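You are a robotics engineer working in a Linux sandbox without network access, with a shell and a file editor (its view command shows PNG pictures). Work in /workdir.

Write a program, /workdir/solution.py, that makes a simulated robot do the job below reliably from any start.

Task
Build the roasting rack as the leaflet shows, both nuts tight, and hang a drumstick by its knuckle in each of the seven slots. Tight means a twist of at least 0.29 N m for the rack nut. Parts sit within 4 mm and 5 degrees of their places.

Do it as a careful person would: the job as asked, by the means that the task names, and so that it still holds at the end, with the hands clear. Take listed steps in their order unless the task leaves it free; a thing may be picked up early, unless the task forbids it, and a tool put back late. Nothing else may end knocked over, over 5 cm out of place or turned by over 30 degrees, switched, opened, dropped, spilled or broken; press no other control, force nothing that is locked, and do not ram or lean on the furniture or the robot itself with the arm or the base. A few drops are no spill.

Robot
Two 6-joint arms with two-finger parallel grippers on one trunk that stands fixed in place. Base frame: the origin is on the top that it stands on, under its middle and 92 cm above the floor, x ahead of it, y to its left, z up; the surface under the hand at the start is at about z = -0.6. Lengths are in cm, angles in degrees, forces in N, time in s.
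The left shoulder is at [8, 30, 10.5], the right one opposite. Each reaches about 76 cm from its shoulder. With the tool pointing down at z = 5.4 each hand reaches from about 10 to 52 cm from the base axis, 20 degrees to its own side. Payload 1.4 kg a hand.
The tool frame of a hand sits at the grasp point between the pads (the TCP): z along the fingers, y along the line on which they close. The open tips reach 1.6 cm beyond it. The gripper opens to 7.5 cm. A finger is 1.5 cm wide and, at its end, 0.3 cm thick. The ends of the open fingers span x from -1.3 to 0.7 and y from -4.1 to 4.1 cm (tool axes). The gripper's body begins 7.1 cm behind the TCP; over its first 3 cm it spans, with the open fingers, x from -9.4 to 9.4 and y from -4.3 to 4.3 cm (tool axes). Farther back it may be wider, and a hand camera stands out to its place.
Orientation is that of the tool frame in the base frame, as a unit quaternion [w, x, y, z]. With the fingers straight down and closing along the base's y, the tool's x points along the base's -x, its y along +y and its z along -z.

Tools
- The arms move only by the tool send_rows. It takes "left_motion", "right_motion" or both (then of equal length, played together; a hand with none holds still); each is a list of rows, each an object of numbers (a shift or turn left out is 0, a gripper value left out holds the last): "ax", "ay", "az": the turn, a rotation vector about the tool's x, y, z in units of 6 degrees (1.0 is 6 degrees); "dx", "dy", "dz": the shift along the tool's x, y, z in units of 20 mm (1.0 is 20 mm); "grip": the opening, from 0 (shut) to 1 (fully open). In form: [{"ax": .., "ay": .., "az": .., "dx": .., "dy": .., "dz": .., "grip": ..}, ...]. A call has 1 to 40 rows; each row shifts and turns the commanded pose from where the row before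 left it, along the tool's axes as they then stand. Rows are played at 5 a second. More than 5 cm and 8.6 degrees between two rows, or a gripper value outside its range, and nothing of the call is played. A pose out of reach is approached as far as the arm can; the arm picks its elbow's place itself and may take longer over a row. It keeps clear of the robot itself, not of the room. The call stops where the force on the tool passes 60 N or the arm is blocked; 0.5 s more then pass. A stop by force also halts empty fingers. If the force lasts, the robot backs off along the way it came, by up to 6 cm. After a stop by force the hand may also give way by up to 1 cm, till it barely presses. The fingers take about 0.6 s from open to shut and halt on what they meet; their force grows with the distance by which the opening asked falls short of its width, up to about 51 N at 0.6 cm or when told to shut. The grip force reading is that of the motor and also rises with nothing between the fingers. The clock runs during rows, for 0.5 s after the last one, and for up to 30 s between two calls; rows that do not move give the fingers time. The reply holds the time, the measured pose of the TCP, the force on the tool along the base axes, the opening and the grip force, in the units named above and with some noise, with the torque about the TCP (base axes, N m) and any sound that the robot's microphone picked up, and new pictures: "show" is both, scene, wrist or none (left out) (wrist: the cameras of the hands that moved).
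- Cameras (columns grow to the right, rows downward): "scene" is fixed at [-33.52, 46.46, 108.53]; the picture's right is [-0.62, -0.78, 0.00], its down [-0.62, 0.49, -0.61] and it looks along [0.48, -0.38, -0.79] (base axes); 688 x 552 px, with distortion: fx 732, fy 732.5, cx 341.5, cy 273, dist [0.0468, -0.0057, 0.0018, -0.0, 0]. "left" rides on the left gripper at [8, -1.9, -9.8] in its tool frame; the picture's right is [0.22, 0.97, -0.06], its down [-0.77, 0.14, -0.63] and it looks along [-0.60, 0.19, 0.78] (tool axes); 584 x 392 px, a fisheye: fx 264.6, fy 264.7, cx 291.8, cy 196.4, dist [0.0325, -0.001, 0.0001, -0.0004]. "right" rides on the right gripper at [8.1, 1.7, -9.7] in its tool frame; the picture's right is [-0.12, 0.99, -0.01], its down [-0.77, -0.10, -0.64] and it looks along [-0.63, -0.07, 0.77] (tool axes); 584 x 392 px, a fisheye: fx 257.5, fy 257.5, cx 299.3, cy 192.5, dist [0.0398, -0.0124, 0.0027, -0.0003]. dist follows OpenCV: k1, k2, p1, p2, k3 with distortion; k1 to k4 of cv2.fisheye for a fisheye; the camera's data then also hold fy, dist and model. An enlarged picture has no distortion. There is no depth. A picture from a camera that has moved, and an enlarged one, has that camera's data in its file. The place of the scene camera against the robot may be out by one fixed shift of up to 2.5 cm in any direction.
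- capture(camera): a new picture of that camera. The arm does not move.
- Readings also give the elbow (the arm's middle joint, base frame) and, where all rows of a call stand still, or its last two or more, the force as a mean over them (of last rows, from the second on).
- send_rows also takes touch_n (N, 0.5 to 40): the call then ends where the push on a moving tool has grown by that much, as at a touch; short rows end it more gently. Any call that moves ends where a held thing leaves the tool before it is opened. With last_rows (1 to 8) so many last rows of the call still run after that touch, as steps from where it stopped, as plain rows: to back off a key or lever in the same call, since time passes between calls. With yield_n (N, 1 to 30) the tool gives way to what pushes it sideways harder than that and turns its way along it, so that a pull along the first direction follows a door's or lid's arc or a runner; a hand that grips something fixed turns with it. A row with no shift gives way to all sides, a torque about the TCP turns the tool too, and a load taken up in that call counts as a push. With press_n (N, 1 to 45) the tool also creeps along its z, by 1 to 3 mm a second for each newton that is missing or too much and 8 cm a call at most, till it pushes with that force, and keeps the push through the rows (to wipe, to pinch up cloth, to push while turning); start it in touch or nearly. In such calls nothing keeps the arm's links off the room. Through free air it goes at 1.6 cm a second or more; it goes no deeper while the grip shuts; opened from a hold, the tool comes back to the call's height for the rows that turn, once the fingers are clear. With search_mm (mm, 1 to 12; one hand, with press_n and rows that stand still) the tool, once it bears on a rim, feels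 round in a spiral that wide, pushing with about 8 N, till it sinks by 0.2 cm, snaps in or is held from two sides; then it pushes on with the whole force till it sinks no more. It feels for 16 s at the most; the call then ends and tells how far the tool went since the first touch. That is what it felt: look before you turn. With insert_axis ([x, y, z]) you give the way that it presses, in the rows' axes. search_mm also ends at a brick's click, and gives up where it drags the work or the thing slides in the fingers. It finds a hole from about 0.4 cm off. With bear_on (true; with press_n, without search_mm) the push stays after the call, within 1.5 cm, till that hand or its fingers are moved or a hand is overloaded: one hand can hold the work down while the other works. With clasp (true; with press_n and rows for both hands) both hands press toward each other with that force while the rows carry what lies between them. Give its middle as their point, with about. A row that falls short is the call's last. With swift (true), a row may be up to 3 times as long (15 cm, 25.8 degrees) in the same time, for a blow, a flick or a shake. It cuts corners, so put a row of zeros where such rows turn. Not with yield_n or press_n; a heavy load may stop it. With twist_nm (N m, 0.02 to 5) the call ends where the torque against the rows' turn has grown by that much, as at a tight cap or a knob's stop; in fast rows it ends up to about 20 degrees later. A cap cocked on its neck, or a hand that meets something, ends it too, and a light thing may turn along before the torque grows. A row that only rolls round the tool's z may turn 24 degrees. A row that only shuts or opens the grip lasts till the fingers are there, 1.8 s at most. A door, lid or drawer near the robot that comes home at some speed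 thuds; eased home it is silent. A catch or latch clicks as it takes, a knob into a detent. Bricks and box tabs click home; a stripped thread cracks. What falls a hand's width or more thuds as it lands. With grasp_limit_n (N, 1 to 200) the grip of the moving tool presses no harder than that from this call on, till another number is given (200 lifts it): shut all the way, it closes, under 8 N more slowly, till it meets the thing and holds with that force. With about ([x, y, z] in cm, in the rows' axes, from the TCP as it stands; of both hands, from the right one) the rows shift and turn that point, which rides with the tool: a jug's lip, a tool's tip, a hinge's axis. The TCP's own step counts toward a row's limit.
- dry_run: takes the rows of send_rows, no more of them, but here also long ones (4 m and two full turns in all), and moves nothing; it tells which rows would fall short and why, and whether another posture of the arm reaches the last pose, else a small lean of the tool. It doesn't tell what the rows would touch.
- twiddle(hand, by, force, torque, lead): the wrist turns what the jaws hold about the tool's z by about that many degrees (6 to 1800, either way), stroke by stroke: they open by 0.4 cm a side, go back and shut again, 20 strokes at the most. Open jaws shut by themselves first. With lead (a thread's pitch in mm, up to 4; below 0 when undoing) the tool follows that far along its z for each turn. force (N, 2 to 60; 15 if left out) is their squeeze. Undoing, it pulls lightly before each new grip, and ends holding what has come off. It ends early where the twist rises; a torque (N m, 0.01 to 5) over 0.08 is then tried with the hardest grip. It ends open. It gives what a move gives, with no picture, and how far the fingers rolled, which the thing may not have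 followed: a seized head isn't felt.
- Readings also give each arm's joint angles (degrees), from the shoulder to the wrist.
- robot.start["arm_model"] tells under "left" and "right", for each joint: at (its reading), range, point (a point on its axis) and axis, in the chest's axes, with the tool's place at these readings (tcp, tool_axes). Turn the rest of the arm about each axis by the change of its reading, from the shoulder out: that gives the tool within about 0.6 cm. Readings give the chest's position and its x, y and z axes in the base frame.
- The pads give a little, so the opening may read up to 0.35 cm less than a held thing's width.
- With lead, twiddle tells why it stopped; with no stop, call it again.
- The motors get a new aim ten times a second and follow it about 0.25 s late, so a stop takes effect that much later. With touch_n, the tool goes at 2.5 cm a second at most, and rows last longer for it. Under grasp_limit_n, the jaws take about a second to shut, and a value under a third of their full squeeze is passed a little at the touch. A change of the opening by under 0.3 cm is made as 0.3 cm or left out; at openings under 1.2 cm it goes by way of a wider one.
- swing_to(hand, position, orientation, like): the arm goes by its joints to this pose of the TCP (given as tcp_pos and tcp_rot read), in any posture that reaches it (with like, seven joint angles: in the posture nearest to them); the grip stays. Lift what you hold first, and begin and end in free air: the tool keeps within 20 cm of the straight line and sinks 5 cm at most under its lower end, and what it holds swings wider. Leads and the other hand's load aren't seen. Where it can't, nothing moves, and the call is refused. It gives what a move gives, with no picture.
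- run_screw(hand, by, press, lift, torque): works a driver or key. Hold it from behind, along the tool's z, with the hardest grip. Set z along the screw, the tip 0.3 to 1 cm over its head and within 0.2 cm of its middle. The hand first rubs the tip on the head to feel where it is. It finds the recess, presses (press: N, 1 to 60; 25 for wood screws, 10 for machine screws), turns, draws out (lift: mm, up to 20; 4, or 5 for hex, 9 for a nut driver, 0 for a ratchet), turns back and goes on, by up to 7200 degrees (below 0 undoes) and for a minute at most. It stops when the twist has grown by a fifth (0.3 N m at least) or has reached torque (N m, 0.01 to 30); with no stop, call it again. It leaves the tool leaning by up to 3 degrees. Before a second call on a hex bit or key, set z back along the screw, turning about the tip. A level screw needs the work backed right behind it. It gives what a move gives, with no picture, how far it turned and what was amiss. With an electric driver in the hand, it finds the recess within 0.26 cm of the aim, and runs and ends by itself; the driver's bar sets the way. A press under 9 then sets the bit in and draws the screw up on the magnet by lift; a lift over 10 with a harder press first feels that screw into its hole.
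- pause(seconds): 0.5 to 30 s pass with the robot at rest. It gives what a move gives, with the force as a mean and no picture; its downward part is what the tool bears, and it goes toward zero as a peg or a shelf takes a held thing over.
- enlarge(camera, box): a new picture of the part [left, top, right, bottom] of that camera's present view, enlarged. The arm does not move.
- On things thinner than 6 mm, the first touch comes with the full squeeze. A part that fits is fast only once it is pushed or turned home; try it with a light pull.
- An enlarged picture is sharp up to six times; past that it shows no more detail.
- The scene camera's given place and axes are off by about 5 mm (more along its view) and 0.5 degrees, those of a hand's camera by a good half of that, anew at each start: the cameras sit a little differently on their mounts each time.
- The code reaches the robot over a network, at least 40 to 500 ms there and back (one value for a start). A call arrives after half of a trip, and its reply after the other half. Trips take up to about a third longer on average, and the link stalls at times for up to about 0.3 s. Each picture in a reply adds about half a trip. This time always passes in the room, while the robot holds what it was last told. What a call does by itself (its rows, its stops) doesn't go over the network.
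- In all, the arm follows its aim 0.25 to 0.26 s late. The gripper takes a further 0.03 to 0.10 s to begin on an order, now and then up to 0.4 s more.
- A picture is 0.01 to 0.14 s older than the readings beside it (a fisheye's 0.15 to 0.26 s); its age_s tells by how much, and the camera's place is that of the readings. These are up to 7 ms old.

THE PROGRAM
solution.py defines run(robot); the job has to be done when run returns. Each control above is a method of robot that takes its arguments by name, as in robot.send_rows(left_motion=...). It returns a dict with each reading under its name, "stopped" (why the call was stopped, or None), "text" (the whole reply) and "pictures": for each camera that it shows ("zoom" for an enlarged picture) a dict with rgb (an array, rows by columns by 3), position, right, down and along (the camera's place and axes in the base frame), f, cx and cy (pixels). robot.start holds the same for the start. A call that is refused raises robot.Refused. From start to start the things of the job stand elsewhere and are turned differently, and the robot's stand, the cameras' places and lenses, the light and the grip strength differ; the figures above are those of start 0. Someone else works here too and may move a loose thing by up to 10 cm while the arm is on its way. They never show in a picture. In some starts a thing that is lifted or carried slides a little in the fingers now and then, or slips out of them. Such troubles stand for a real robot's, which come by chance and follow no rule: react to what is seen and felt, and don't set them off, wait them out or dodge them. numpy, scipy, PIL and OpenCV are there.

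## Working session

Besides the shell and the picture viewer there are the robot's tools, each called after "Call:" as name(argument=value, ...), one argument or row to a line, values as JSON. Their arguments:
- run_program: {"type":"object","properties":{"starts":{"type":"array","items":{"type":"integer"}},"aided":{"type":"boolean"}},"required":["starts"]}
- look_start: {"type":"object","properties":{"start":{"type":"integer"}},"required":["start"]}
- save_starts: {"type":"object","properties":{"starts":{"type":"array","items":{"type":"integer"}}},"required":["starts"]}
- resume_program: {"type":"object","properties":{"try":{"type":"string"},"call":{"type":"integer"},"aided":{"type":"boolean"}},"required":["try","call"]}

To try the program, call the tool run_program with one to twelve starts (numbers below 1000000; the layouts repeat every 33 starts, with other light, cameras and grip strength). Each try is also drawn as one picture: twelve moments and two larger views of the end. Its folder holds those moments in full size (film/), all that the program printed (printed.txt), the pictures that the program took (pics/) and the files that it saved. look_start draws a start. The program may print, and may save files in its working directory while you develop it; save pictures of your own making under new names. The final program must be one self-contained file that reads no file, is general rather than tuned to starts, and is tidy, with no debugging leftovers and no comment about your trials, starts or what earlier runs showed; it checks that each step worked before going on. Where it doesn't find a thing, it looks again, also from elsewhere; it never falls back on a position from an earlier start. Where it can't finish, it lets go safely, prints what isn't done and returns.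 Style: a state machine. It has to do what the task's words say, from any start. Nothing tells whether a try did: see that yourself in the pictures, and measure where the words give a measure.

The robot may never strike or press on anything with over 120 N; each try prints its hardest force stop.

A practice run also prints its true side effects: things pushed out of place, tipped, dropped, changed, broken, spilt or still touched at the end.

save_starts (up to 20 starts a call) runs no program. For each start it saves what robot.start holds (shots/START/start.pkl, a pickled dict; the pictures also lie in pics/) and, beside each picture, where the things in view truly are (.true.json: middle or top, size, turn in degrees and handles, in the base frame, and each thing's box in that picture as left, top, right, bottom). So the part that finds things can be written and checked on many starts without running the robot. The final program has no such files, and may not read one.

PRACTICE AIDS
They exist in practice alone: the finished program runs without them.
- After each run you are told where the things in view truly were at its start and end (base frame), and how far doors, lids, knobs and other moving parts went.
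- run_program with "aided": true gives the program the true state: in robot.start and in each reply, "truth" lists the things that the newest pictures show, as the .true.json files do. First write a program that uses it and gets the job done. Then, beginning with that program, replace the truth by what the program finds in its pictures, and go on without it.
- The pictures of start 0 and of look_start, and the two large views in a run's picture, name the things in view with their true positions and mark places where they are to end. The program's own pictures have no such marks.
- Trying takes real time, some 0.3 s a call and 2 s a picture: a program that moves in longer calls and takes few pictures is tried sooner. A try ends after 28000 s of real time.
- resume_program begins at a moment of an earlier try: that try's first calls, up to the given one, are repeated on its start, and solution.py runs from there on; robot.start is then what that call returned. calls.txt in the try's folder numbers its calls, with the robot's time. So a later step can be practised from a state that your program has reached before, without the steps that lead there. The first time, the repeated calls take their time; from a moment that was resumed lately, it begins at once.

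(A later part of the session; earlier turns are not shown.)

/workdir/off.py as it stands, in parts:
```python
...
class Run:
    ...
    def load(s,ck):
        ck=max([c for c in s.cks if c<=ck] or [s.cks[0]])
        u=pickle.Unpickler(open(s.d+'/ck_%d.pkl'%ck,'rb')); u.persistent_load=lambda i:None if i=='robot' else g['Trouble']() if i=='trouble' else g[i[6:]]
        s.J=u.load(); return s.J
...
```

```bash
cd /workdir && cat src/h1.py; for r in runs/025_*; do echo $r; grep -v "  fit" $r/out.txt | cut -c1-260 | head -14; done; grep -l "held thing" runs/02[2-4]*/out.txt | while read f; do echo $f; grep -B3 "held thing" $f | grep -v "  fit" | cut -c1-170; done
```

```text
def _exp(self):
    def rd(tag): P(tag, 'w%.2f'%(arm.opening-2.24*self.scale), 'F%.1f'%arm.grip_force, end()) 
    def end():
        arm.wait(3); return '-> w%.2f F%.1f'%(arm.opening-2.24*self.scale, arm.grip_force)
    picks=[]
    for arm in self.arms:
        for part in self.room.loose('drumstick'):
            T,_,m=knuckle_picks(self.room,arm,part); picks.append(Plan(m.max(),arm,part,inv(part.T)@T[m.argmax()],None))
    todo=[p for a in self.arms for p in sorted([p for p in picks if p.arm is a and p.merit>.3],key=lambda p:-p.merit)[:1]]
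    for plan in todo:
        arm,part=plan.arm,plan.part
        arm.grip(4.2*self.scale); self.go_to(arm,before(part,part.T@plan.grasp))
        self.track(part,[arm.look(part.corners(),3)],LYING['drumstick'])
        arm.slide(part.T@plan.grasp,.7); arm.creep(part.T@plan.grasp); P('ARM',arm.hand)
        arm.grip(0,2); w=arm.opening; rd('base')
        for gap,lo,l in((.8,6,1),(.8,1,1),(.35,1,1),(.35,2,2)):
            arm.grip(w+gap,lo); o=arm.opening-w; arm.grip(0,l); rd('gap %.2f (%.2f) lim %d %d'%(gap,o,lo,l))
        for lim in (2,6):
            for d in (.1,.05,0,-.05,-.1):
                arm.grip(w+.6,lim); arm.grip(w+d,lim); rd('pos %.2f lim %d'%(d,lim))
                if lim==2: arm.grip(0,2); rd('   then shut')
        arm.grip(3.6*self.scale,6); arm.slide(before(part,arm.tool()),.7)
    return None
Job.choose=_exp
runs/025_start56
[0] STATE rise
[7] STATE survey
[7] time 11.60 7
[49] cand rail [44.65  1.75  2.4 ] [-0.02 -0.    1.  ] 0.60 0.90
[49] adopt rail [44.65  1.75  2.4 ] [-0.02 -0.    1.  ] 0.60 0.90
[49] cand rail [44.67 -1.39  2.42] [-0.02  0.    1.  ] 0.42 0.62
[49] cand rail [44.62  4.88  2.39] [-0.02 -0.    1.  ] 0.40 0.60
[49] cand rail [44.72 -4.51  2.35] [-0.02 -0.01  1.  ] 0.38 0.55
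[49] cand rail [44.6   8.01  2.39] [-0.02  0.    1.  ] 0.36 0.54
[49] cand rail [44.73 -7.64  2.39] [-0.02 -0.    1.  ] 0.33 0.48
[49] cand drumstick [ 31.86 -29.48   2.14] [ 0.16 -0.98 -0.1 ] 0.58 0.89
[49] adopt drumstick [ 31.86 -29.48   2.14] [ 0.16 -0.98 -0.1 ] 0.58 0.89
[49] cand drumstick [ 38.76 -28.36   2.18] [ 0.16 -0.98 -0.1 ] 0.57 0.90
[49] adopt drumstick [ 38.76 -28.36   2.18] [ 0.16 -0.98 -0.1 ] 0.57 0.90
runs/025_start58
[0] STATE rise
[7] STATE survey
[7] time 12.70 8
[49] cand rail [45.39 -5.8   2.11] [-0.02  0.    1.  ] 0.54 0.85
[49] adopt rail [45.39 -5.8   2.11] [-0.02  0.    1.  ] 0.54 0.85
[49] cand rail [45.64 -3.03  2.13] [-0.02  0.    1.  ] 0.42 0.62
[49] cand rail [45.11 -8.54  2.14] [-0.02  0.01  1.  ] 0.39 0.59
[49] cand rail [45.91 -0.28  2.13] [-0.02  0.01  1.  ] 0.36 0.52
[49] cand rail [ 44.83 -11.3    2.16] [-0.02  0.01  1.  ] 0.34 0.52
[49] cand rail [ 44.55 -14.04   2.18] [-0.02  0.01  1.  ] 0.29 0.45
[49] cand drumstick [36.05 22.27  2.05] [ 0.12  0.99 -0.08] 0.58 0.92
[49] adopt drumstick [36.05 22.27  2.05] [ 0.12  0.99 -0.08] 0.58 0.92
[49] cand drumstick [ 38.63 -26.     2.07] [-0.04  1.   -0.08] 0.57 0.94
[49] adopt drumstick [ 38.63 -26.     2.07] [-0.04  1.   -0.08] 0.57 0.94
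runs/025_start65
[0] STATE rise
[7] STATE survey
[7] time 11.70 7
[49] cand rail [ 44.86 -34.35   2.27] [-0.02 -0.    1.  ] 0.57 0.89
[49] adopt rail [ 44.86 -34.35   2.27] [-0.02 -0.    1.  ] 0.57 0.89
[49] cand rail [ 44.3  -37.32   2.32] [-0.02  0.    1.  ] 0.42 0.63
[49] cand rail [ 45.38 -31.32   2.32] [-0.03  0.    1.  ] 0.42 0.63
[49] cand rail [ 43.74 -40.3    2.36] [-0.02  0.01  1.  ] 0.36 0.55
[49] cand rail [ 45.93 -28.31   2.3 ] [-0.02  0.01  1.  ] 0.35 0.55
[49] cand rail [ 43.2  -43.32   2.36] [-0.02  0.01  1.  ] 0.33 0.50
[49] cand drumstick [ 29.4  -11.39   2.18] [-0.05 -0.99 -0.09] 0.54 0.91
[49] adopt drumstick [ 29.4  -11.39   2.18] [-0.05 -0.99 -0.09] 0.54 0.91
[49] cand drumstick [ 23.34 -11.15   2.07] [-0.04 -1.   -0.09] 0.53 0.87
[49] adopt drumstick [ 23.34 -11.15   2.07] [-0.04 -1.   -0.09] 0.53 0.87
runs/023_start2/out.txt
[798] miss [-0.03 -0.03  0.06] [1.9 0.8 1.5] sag [ 0.49 -0.14 -0.07  0.48 -0.12 -0.54]
[799] open 0.05
[802] held 2.22 axis [-0.12  0.74  0.66] [-0.18 -0.02  0.76] at [-34.53  13.72   0.27]
[804] TROUBLE hang_drumstick stopped in row 25 (left hand): the held thing left the tool; the commanded pose is now the measured one
--
[833] STATE recover
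[836] STATE check
[836] time 1298.50 1649
[837] SOUND 0.0, 1.0, 0.0], [0.0, 0.0, 1.0]] | heard: thud, thud | stopped in row 14 (left hand): the held thing lef
[838] TROUBLE check stopped in row 14 (left hand): the held thing left the tool; the commanded pose is now the measured one
runs/024_start56/out.txt
[734] miss [-0.17  0.13 -0.01] [ 0.1 -0.6  0.3] sag [ 0.1  -0.61 -0.4   1.   -0.   -0.04]
[735] open 0.70 3.60
[737] TROUBLE move_part stopped in row 4 (left hand): the held thing left the tool; the commanded pose is now the measured one
[737] STATE recover
[740] TROUBLE recover stopped in row 5 (left hand): the held thing left the tool; the commanded pose is now the measured one
runs/024_start65/out.txt
[863] upright -61.14 slant 40.15 way -8.26 20 0.48 2.60
[864] TROUBLE hang_drumstick the drumstick does not hang straight
[864] STATE recover
[869] TROUBLE recover stopped in row 7 (right hand): the held thing left the tool; the commanded pose is now the measured one
```

```bash
cd /workdir && grep -h -E "base|gap 0.35|TROUBLE" runs/025_*/out.txt | cut -c1-120 | head -30; python - <<'E'
import pickle
L=pickle.load(open('/workdir/runs/025_start56/log.pkl','rb'))
for i,(n,k,r) in enumerate(L):
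    if r.get('stopped') and 'held' in r['stopped']:
        for j in range(i-2,i+2):
            n,k,r=L[j]; h=[x for x in k if 'motion' in x]
            print(j,n,[(len(k[x]),round(k[x][0].get('grip',-1)*7.5,2)) for x in h],k.get('grasp_limit_n'),[(r.get(x+'_opening'),r.get(x+'_finger_force')) for x in('left','right')],r.get('stopped'))
E
```

```text
[69] base w0.04 F4.5 -> w0.04 F4.3
[78] gap 0.35 (0.38) lim 1 1 w0.02 F5.2 -> w0.02 F5.2
[81] gap 0.35 (0.38) lim 2 2 w0.08 F2.5 -> w0.08 F2.1
[133] base w0.02 F5.7 -> w0.02 F5.9
[142] gap 0.35 (0.40) lim 1 1 w0.06 F3.2 -> w0.06 F2.5
[145] gap 0.35 (0.34) lim 2 2 w0.04 F3.5 -> w0.04 F4.1
[159] TROUBLE choose stopped in row 1 (right hand): the held thing left the tool; the commanded pose is now the measured
[172] base w0.04 F6.1 -> w0.04 F5.9
[181] gap 0.35 (0.40) lim 1 1 w0.02 F4.9 -> w0.04 F5.4
[184] gap 0.35 (0.40) lim 2 2 w0.02 F6.1 -> w0.02 F5.8
[219] TROUBLE choose stopped in row 1 (left hand): the held thing left the tool; the commanded pose is now the measured 
[231] base w0.04 F5.4 -> w0.04 F4.7
[240] gap 0.35 (0.30) lim 1 1 w0.04 F5.4 -> w0.04 F5.4
[243] gap 0.35 (0.30) lim 2 2 w0.04 F5.1 -> w0.04 F5.0
[257] TROUBLE choose stopped in row 1 (left hand): the held thing left the tool; the commanded pose is now the measured 
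[267] base w0.02 F5.1 -> w0.02 F4.5
[276] gap 0.35 (0.40) lim 1 1 w0.06 F2.8 -> w0.06 F2.3
[279] gap 0.35 (0.34) lim 2 2 w0.10 F1.7 -> w0.10 F1.0
[314] TROUBLE choose stopped in row 1 (left hand): the held thing left the tool; the commanded pose is now the measured 
[322] base w0.06 F2.3 -> w0.06 F2.2
[331] gap 0.35 (0.36) lim 1 1 w0.08 F2.0 -> w0.08 F2.4
[334] gap 0.35 (0.32) lim 2 2 w-0.06 F2.4 -> w0.02 F6.0
[381] TROUBLE choose the drumstick is not where it was
[391] base w0.02 F5.2 -> w0.02 F4.7
[400] gap 0.35 (0.32) lim 1 1 w0.08 F2.5 -> w0.08 F2.9
[403] gap 0.35 (0.36) lim 2 2 w0.04 F3.8 -> w0.04 F3.8
[417] TROUBLE choose stopped in row 1 (left hand): the held thing left the tool; the commanded pose is now the measured 
[427] base w0.02 F5.3 -> w0.02 F5.2
[436] gap 0.35 (0.40) lim 1 1 w0.06 F2.3 -> w0.08 F3.0
[439] gap 0.35 (0.36) lim 2 2 w0.10 F1.1 -> w0.10 F1.8
156 send_rows [(1, 3.04)] 2 [(3.84, 0.1), (3.04, 0.1)] None
157 send_rows [(1, 2.44)] 2 [(3.84, 0.1), (2.44, 5.1)] None
158 send_rows [(3, -7.5)] 2 [(3.84, 0.0), (2.44, 4.8)] stopped in row 1 (right hand): the held thing left the tool; the commanded pose is now the measured one
159 swing_to [] None [(3.84, 0.1), (2.44, 5.0)] None
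216 send_rows [(1, 3.06)] 6 [(3.08, 0.0), (2.44, 4.2)] None
217 send_rows [(1, 2.46)] 6 [(2.48, 4.9), (2.44, 4.3)] None
218 send_rows [(3, -7.5)] 6 [(2.46, 5.2), (2.44, 4.9)] stopped in row 1 (left hand): the held thing left the tool; the commanded pose is now the measured one
219 swing_to [] None [(2.46, 4.5), (2.44, 4.5)] None
254 send_rows [(1, 3.06)] 2 [(3.06, 0.0), (2.44, 4.4)] None
255 send_rows [(1, 2.46)] 2 [(2.46, 5.3), (2.44, 4.2)] None
256 send_rows [(3, -7.5)] 2 [(2.46, 5.0), (2.44, 4.4)] stopped in row 1 (left hand): the held thing left the tool; the commanded pose is now the measured one
257 swing_to [] None [(2.46, 4.8), (2.44, 4.8)] None
311 send_rows [(1, 3.04)] 6 [(3.04, 0.1), (2.44, 4.3)] None
312 send_rows [(1, 2.44)] 6 [(2.44, 5.1), (2.44, 4.6)] None
313 send_rows [(3, -7.5)] 6 [(2.44, 6.0), (2.44, 4.3)] stopped in row 1 (left hand): the held thing left the tool; the commanded pose is now the measured one
314 swing_to [] None [(2.44, 5.4), (2.44, 4.4)] None
414 send_rows [(1, 3.04)] 2 [(3.04, 0.2), (4.54, 0.0)] None
415 send_rows [(1, 2.44)] 2 [(2.44, 4.7), (4.54, 0.1)] None
416 send_rows [(3, -7.5)] 2 [(2.44, 4.9), (4.54, 0.0)] stopped in row 1 (left hand): the held thing left the tool; the commanded pose is now the measured one
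417 swing_to [] None [(2.44, 4.6), (4.54, 0.0)] None
450 send_rows [(1, 3.04)] 2 [(3.04, 0.0), (4.54, 0.1)] None
451 send_rows [(1, 2.44)] 2 [(2.44, 5.2), (4.54, 0.1)] None
452 send_rows [(3, -7.5)] 2 [(2.44, 5.1), (4.54, 0.0)] stopped in row 1 (left hand): the held thing left the tool; the commanded pose is now the measured one
453 swing_to [] None [(2.44, 5.3), (4.54, 0.1)] None
492 send_rows [(1, 3.1)] 2 [(3.06, 0.0), (4.54, 0.1)] None
493 send_rows [(1, 2.45)] 2 [(2.46, 5.2), (4.54, 0.1)] None
494 send_rows [(3, -7.5)] 2 [(2.46, 4.8), (4.54, 0.0)] stopped in row 1 (left hand): the held thing left the tool; the commanded pose is now the measured one
495 swing_to [] None [(2.46, 5.2), (4.54, 0.1)] None
550 send_rows [(3, -7.5)] 6 [(2.48, 3.9), (4.54, 0.1)] None
551 send_rows [(1, 3.06)] 6 [(3.08, 0.0), (4.54, 0.1)] None
552 send_rows [(1, 2.46)] 6 [(2.46, 4.7), (4.54, 0.1)] stopped in row 1 (left hand): the held thing left the tool; the commanded pose is now the measured one
553 swing_to [] None [(2.46, 4.8), (4.54, 0.0)] None
584 send_rows [(3, -7.5)] 2 [(2.44, 5.9), (4.54, 0.1)] None
585 send_rows [(1, 3.04)] 2 [(3.04, 0.1), (4.54, 0.0)] None
586 send_rows [(1, 2.44)] 2 [(2.44, 5.6), (4.54, 0.1)] stopped in row 1 (left hand): the held thing left the tool; the commanded pose is now the measured one
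587 swing_to [] None [(2.44, 6.2), (4.54, 0.1)] None
639 send_rows [(1, 3.04)] 6 [(3.06, 0.0), (4.54, 0.1)] None
640 send_rows [(1, 2.44)] 6 [(2.42, 10.0), (4.54, 0.2)] None
641 send_rows [(3, -7.5)] 6 [(2.4, 10.0), (4.54, 0.0)] stopped in row 1 (left hand): the held thing left the tool; the commanded pose is now the measured one
642 swing_to [] None [(2.4, 9.5), (4.54, 0.0)] None
694 send_rows [(3, -7.5)] 6 [(2.56, 0.1), (4.54, 0.1)] None
695 send_rows [(1, 3.08)] 6 [(3.04, 0.0), (4.54, 0.0)] None
696 send_rows [(1, 2.48)] 6 [(2.48, 2.7), (4.54, 0.1)] stopped in row 1 (left hand): the held thing left the tool; the commanded pose is now the measured one
697 swing_to [] None [(2.48, 3.0), (4.54, 0.0)] None
748 send_rows [(3, -7.5)] 6 [(2.6, 0.1), (4.54, 0.1)] None
749 send_rows [(1, 3.04)] 6 [(3.0, 0.1), (4.54, 0.0)] None
750 send_rows [(1, 2.44)] 6 [(2.44, 6.6), (4.54, 0.1)] stopped in row 1 (left hand): the held thing left the tool; the commanded pose is now the measured one
751 swing_to [] None [(2.44, 6.5), (4.54, 0.1)] None
782 send_rows [(1, 3.04)] 2 [(3.0, 0.0), (4.54, 0.1)] None
783 send_rows [(1, 2.44)] 2 [(2.44, 6.7), (4.54, 0.1)] None
784 send_rows [(3, -7.5)] 2 [(2.44, 6.8), (4.54, 0.1)] stopped in row 1 (left hand): the held thing left the tool; the commanded pose is now the measured one
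785 swing_to [] None [(2.44, 6.8), (4.54, 0.1)] None
811 send_rows [(3, -7.5)] 2 [(3.08, 5.2), (4.54, 0.1)] None
812 send_rows [(1, 3.64)] 2 [(3.68, 0.0), (4.54, 0.0)] None
813 send_rows [(1, 3.14)] 2 [(3.16, 3.9), (4.54, 0.0)] stopped in row 1 (left hand): the held thing left the tool; the commanded pose is now the measured one
814 swing_to [] None [(3.16, 4.0), (4.54, 0.1)] None
815 send_rows [(6, -7.5)] 2 [(3.16, 4.0), (4.54, 0.1)] None
816 send_rows [(1, 4.54)] 200 [(3.16, 3.9), (4.54, 0.1)] None
817 send_rows [(19, -7.5)] 2 [(3.16, 4.3), (4.54, 0.1)] stopped in row 12 (left hand): the held thing left the tool; the commanded pose is now the measured one
818 swing_to [] None [(3.16, 3.2), (4.54, 0.0)] None
```

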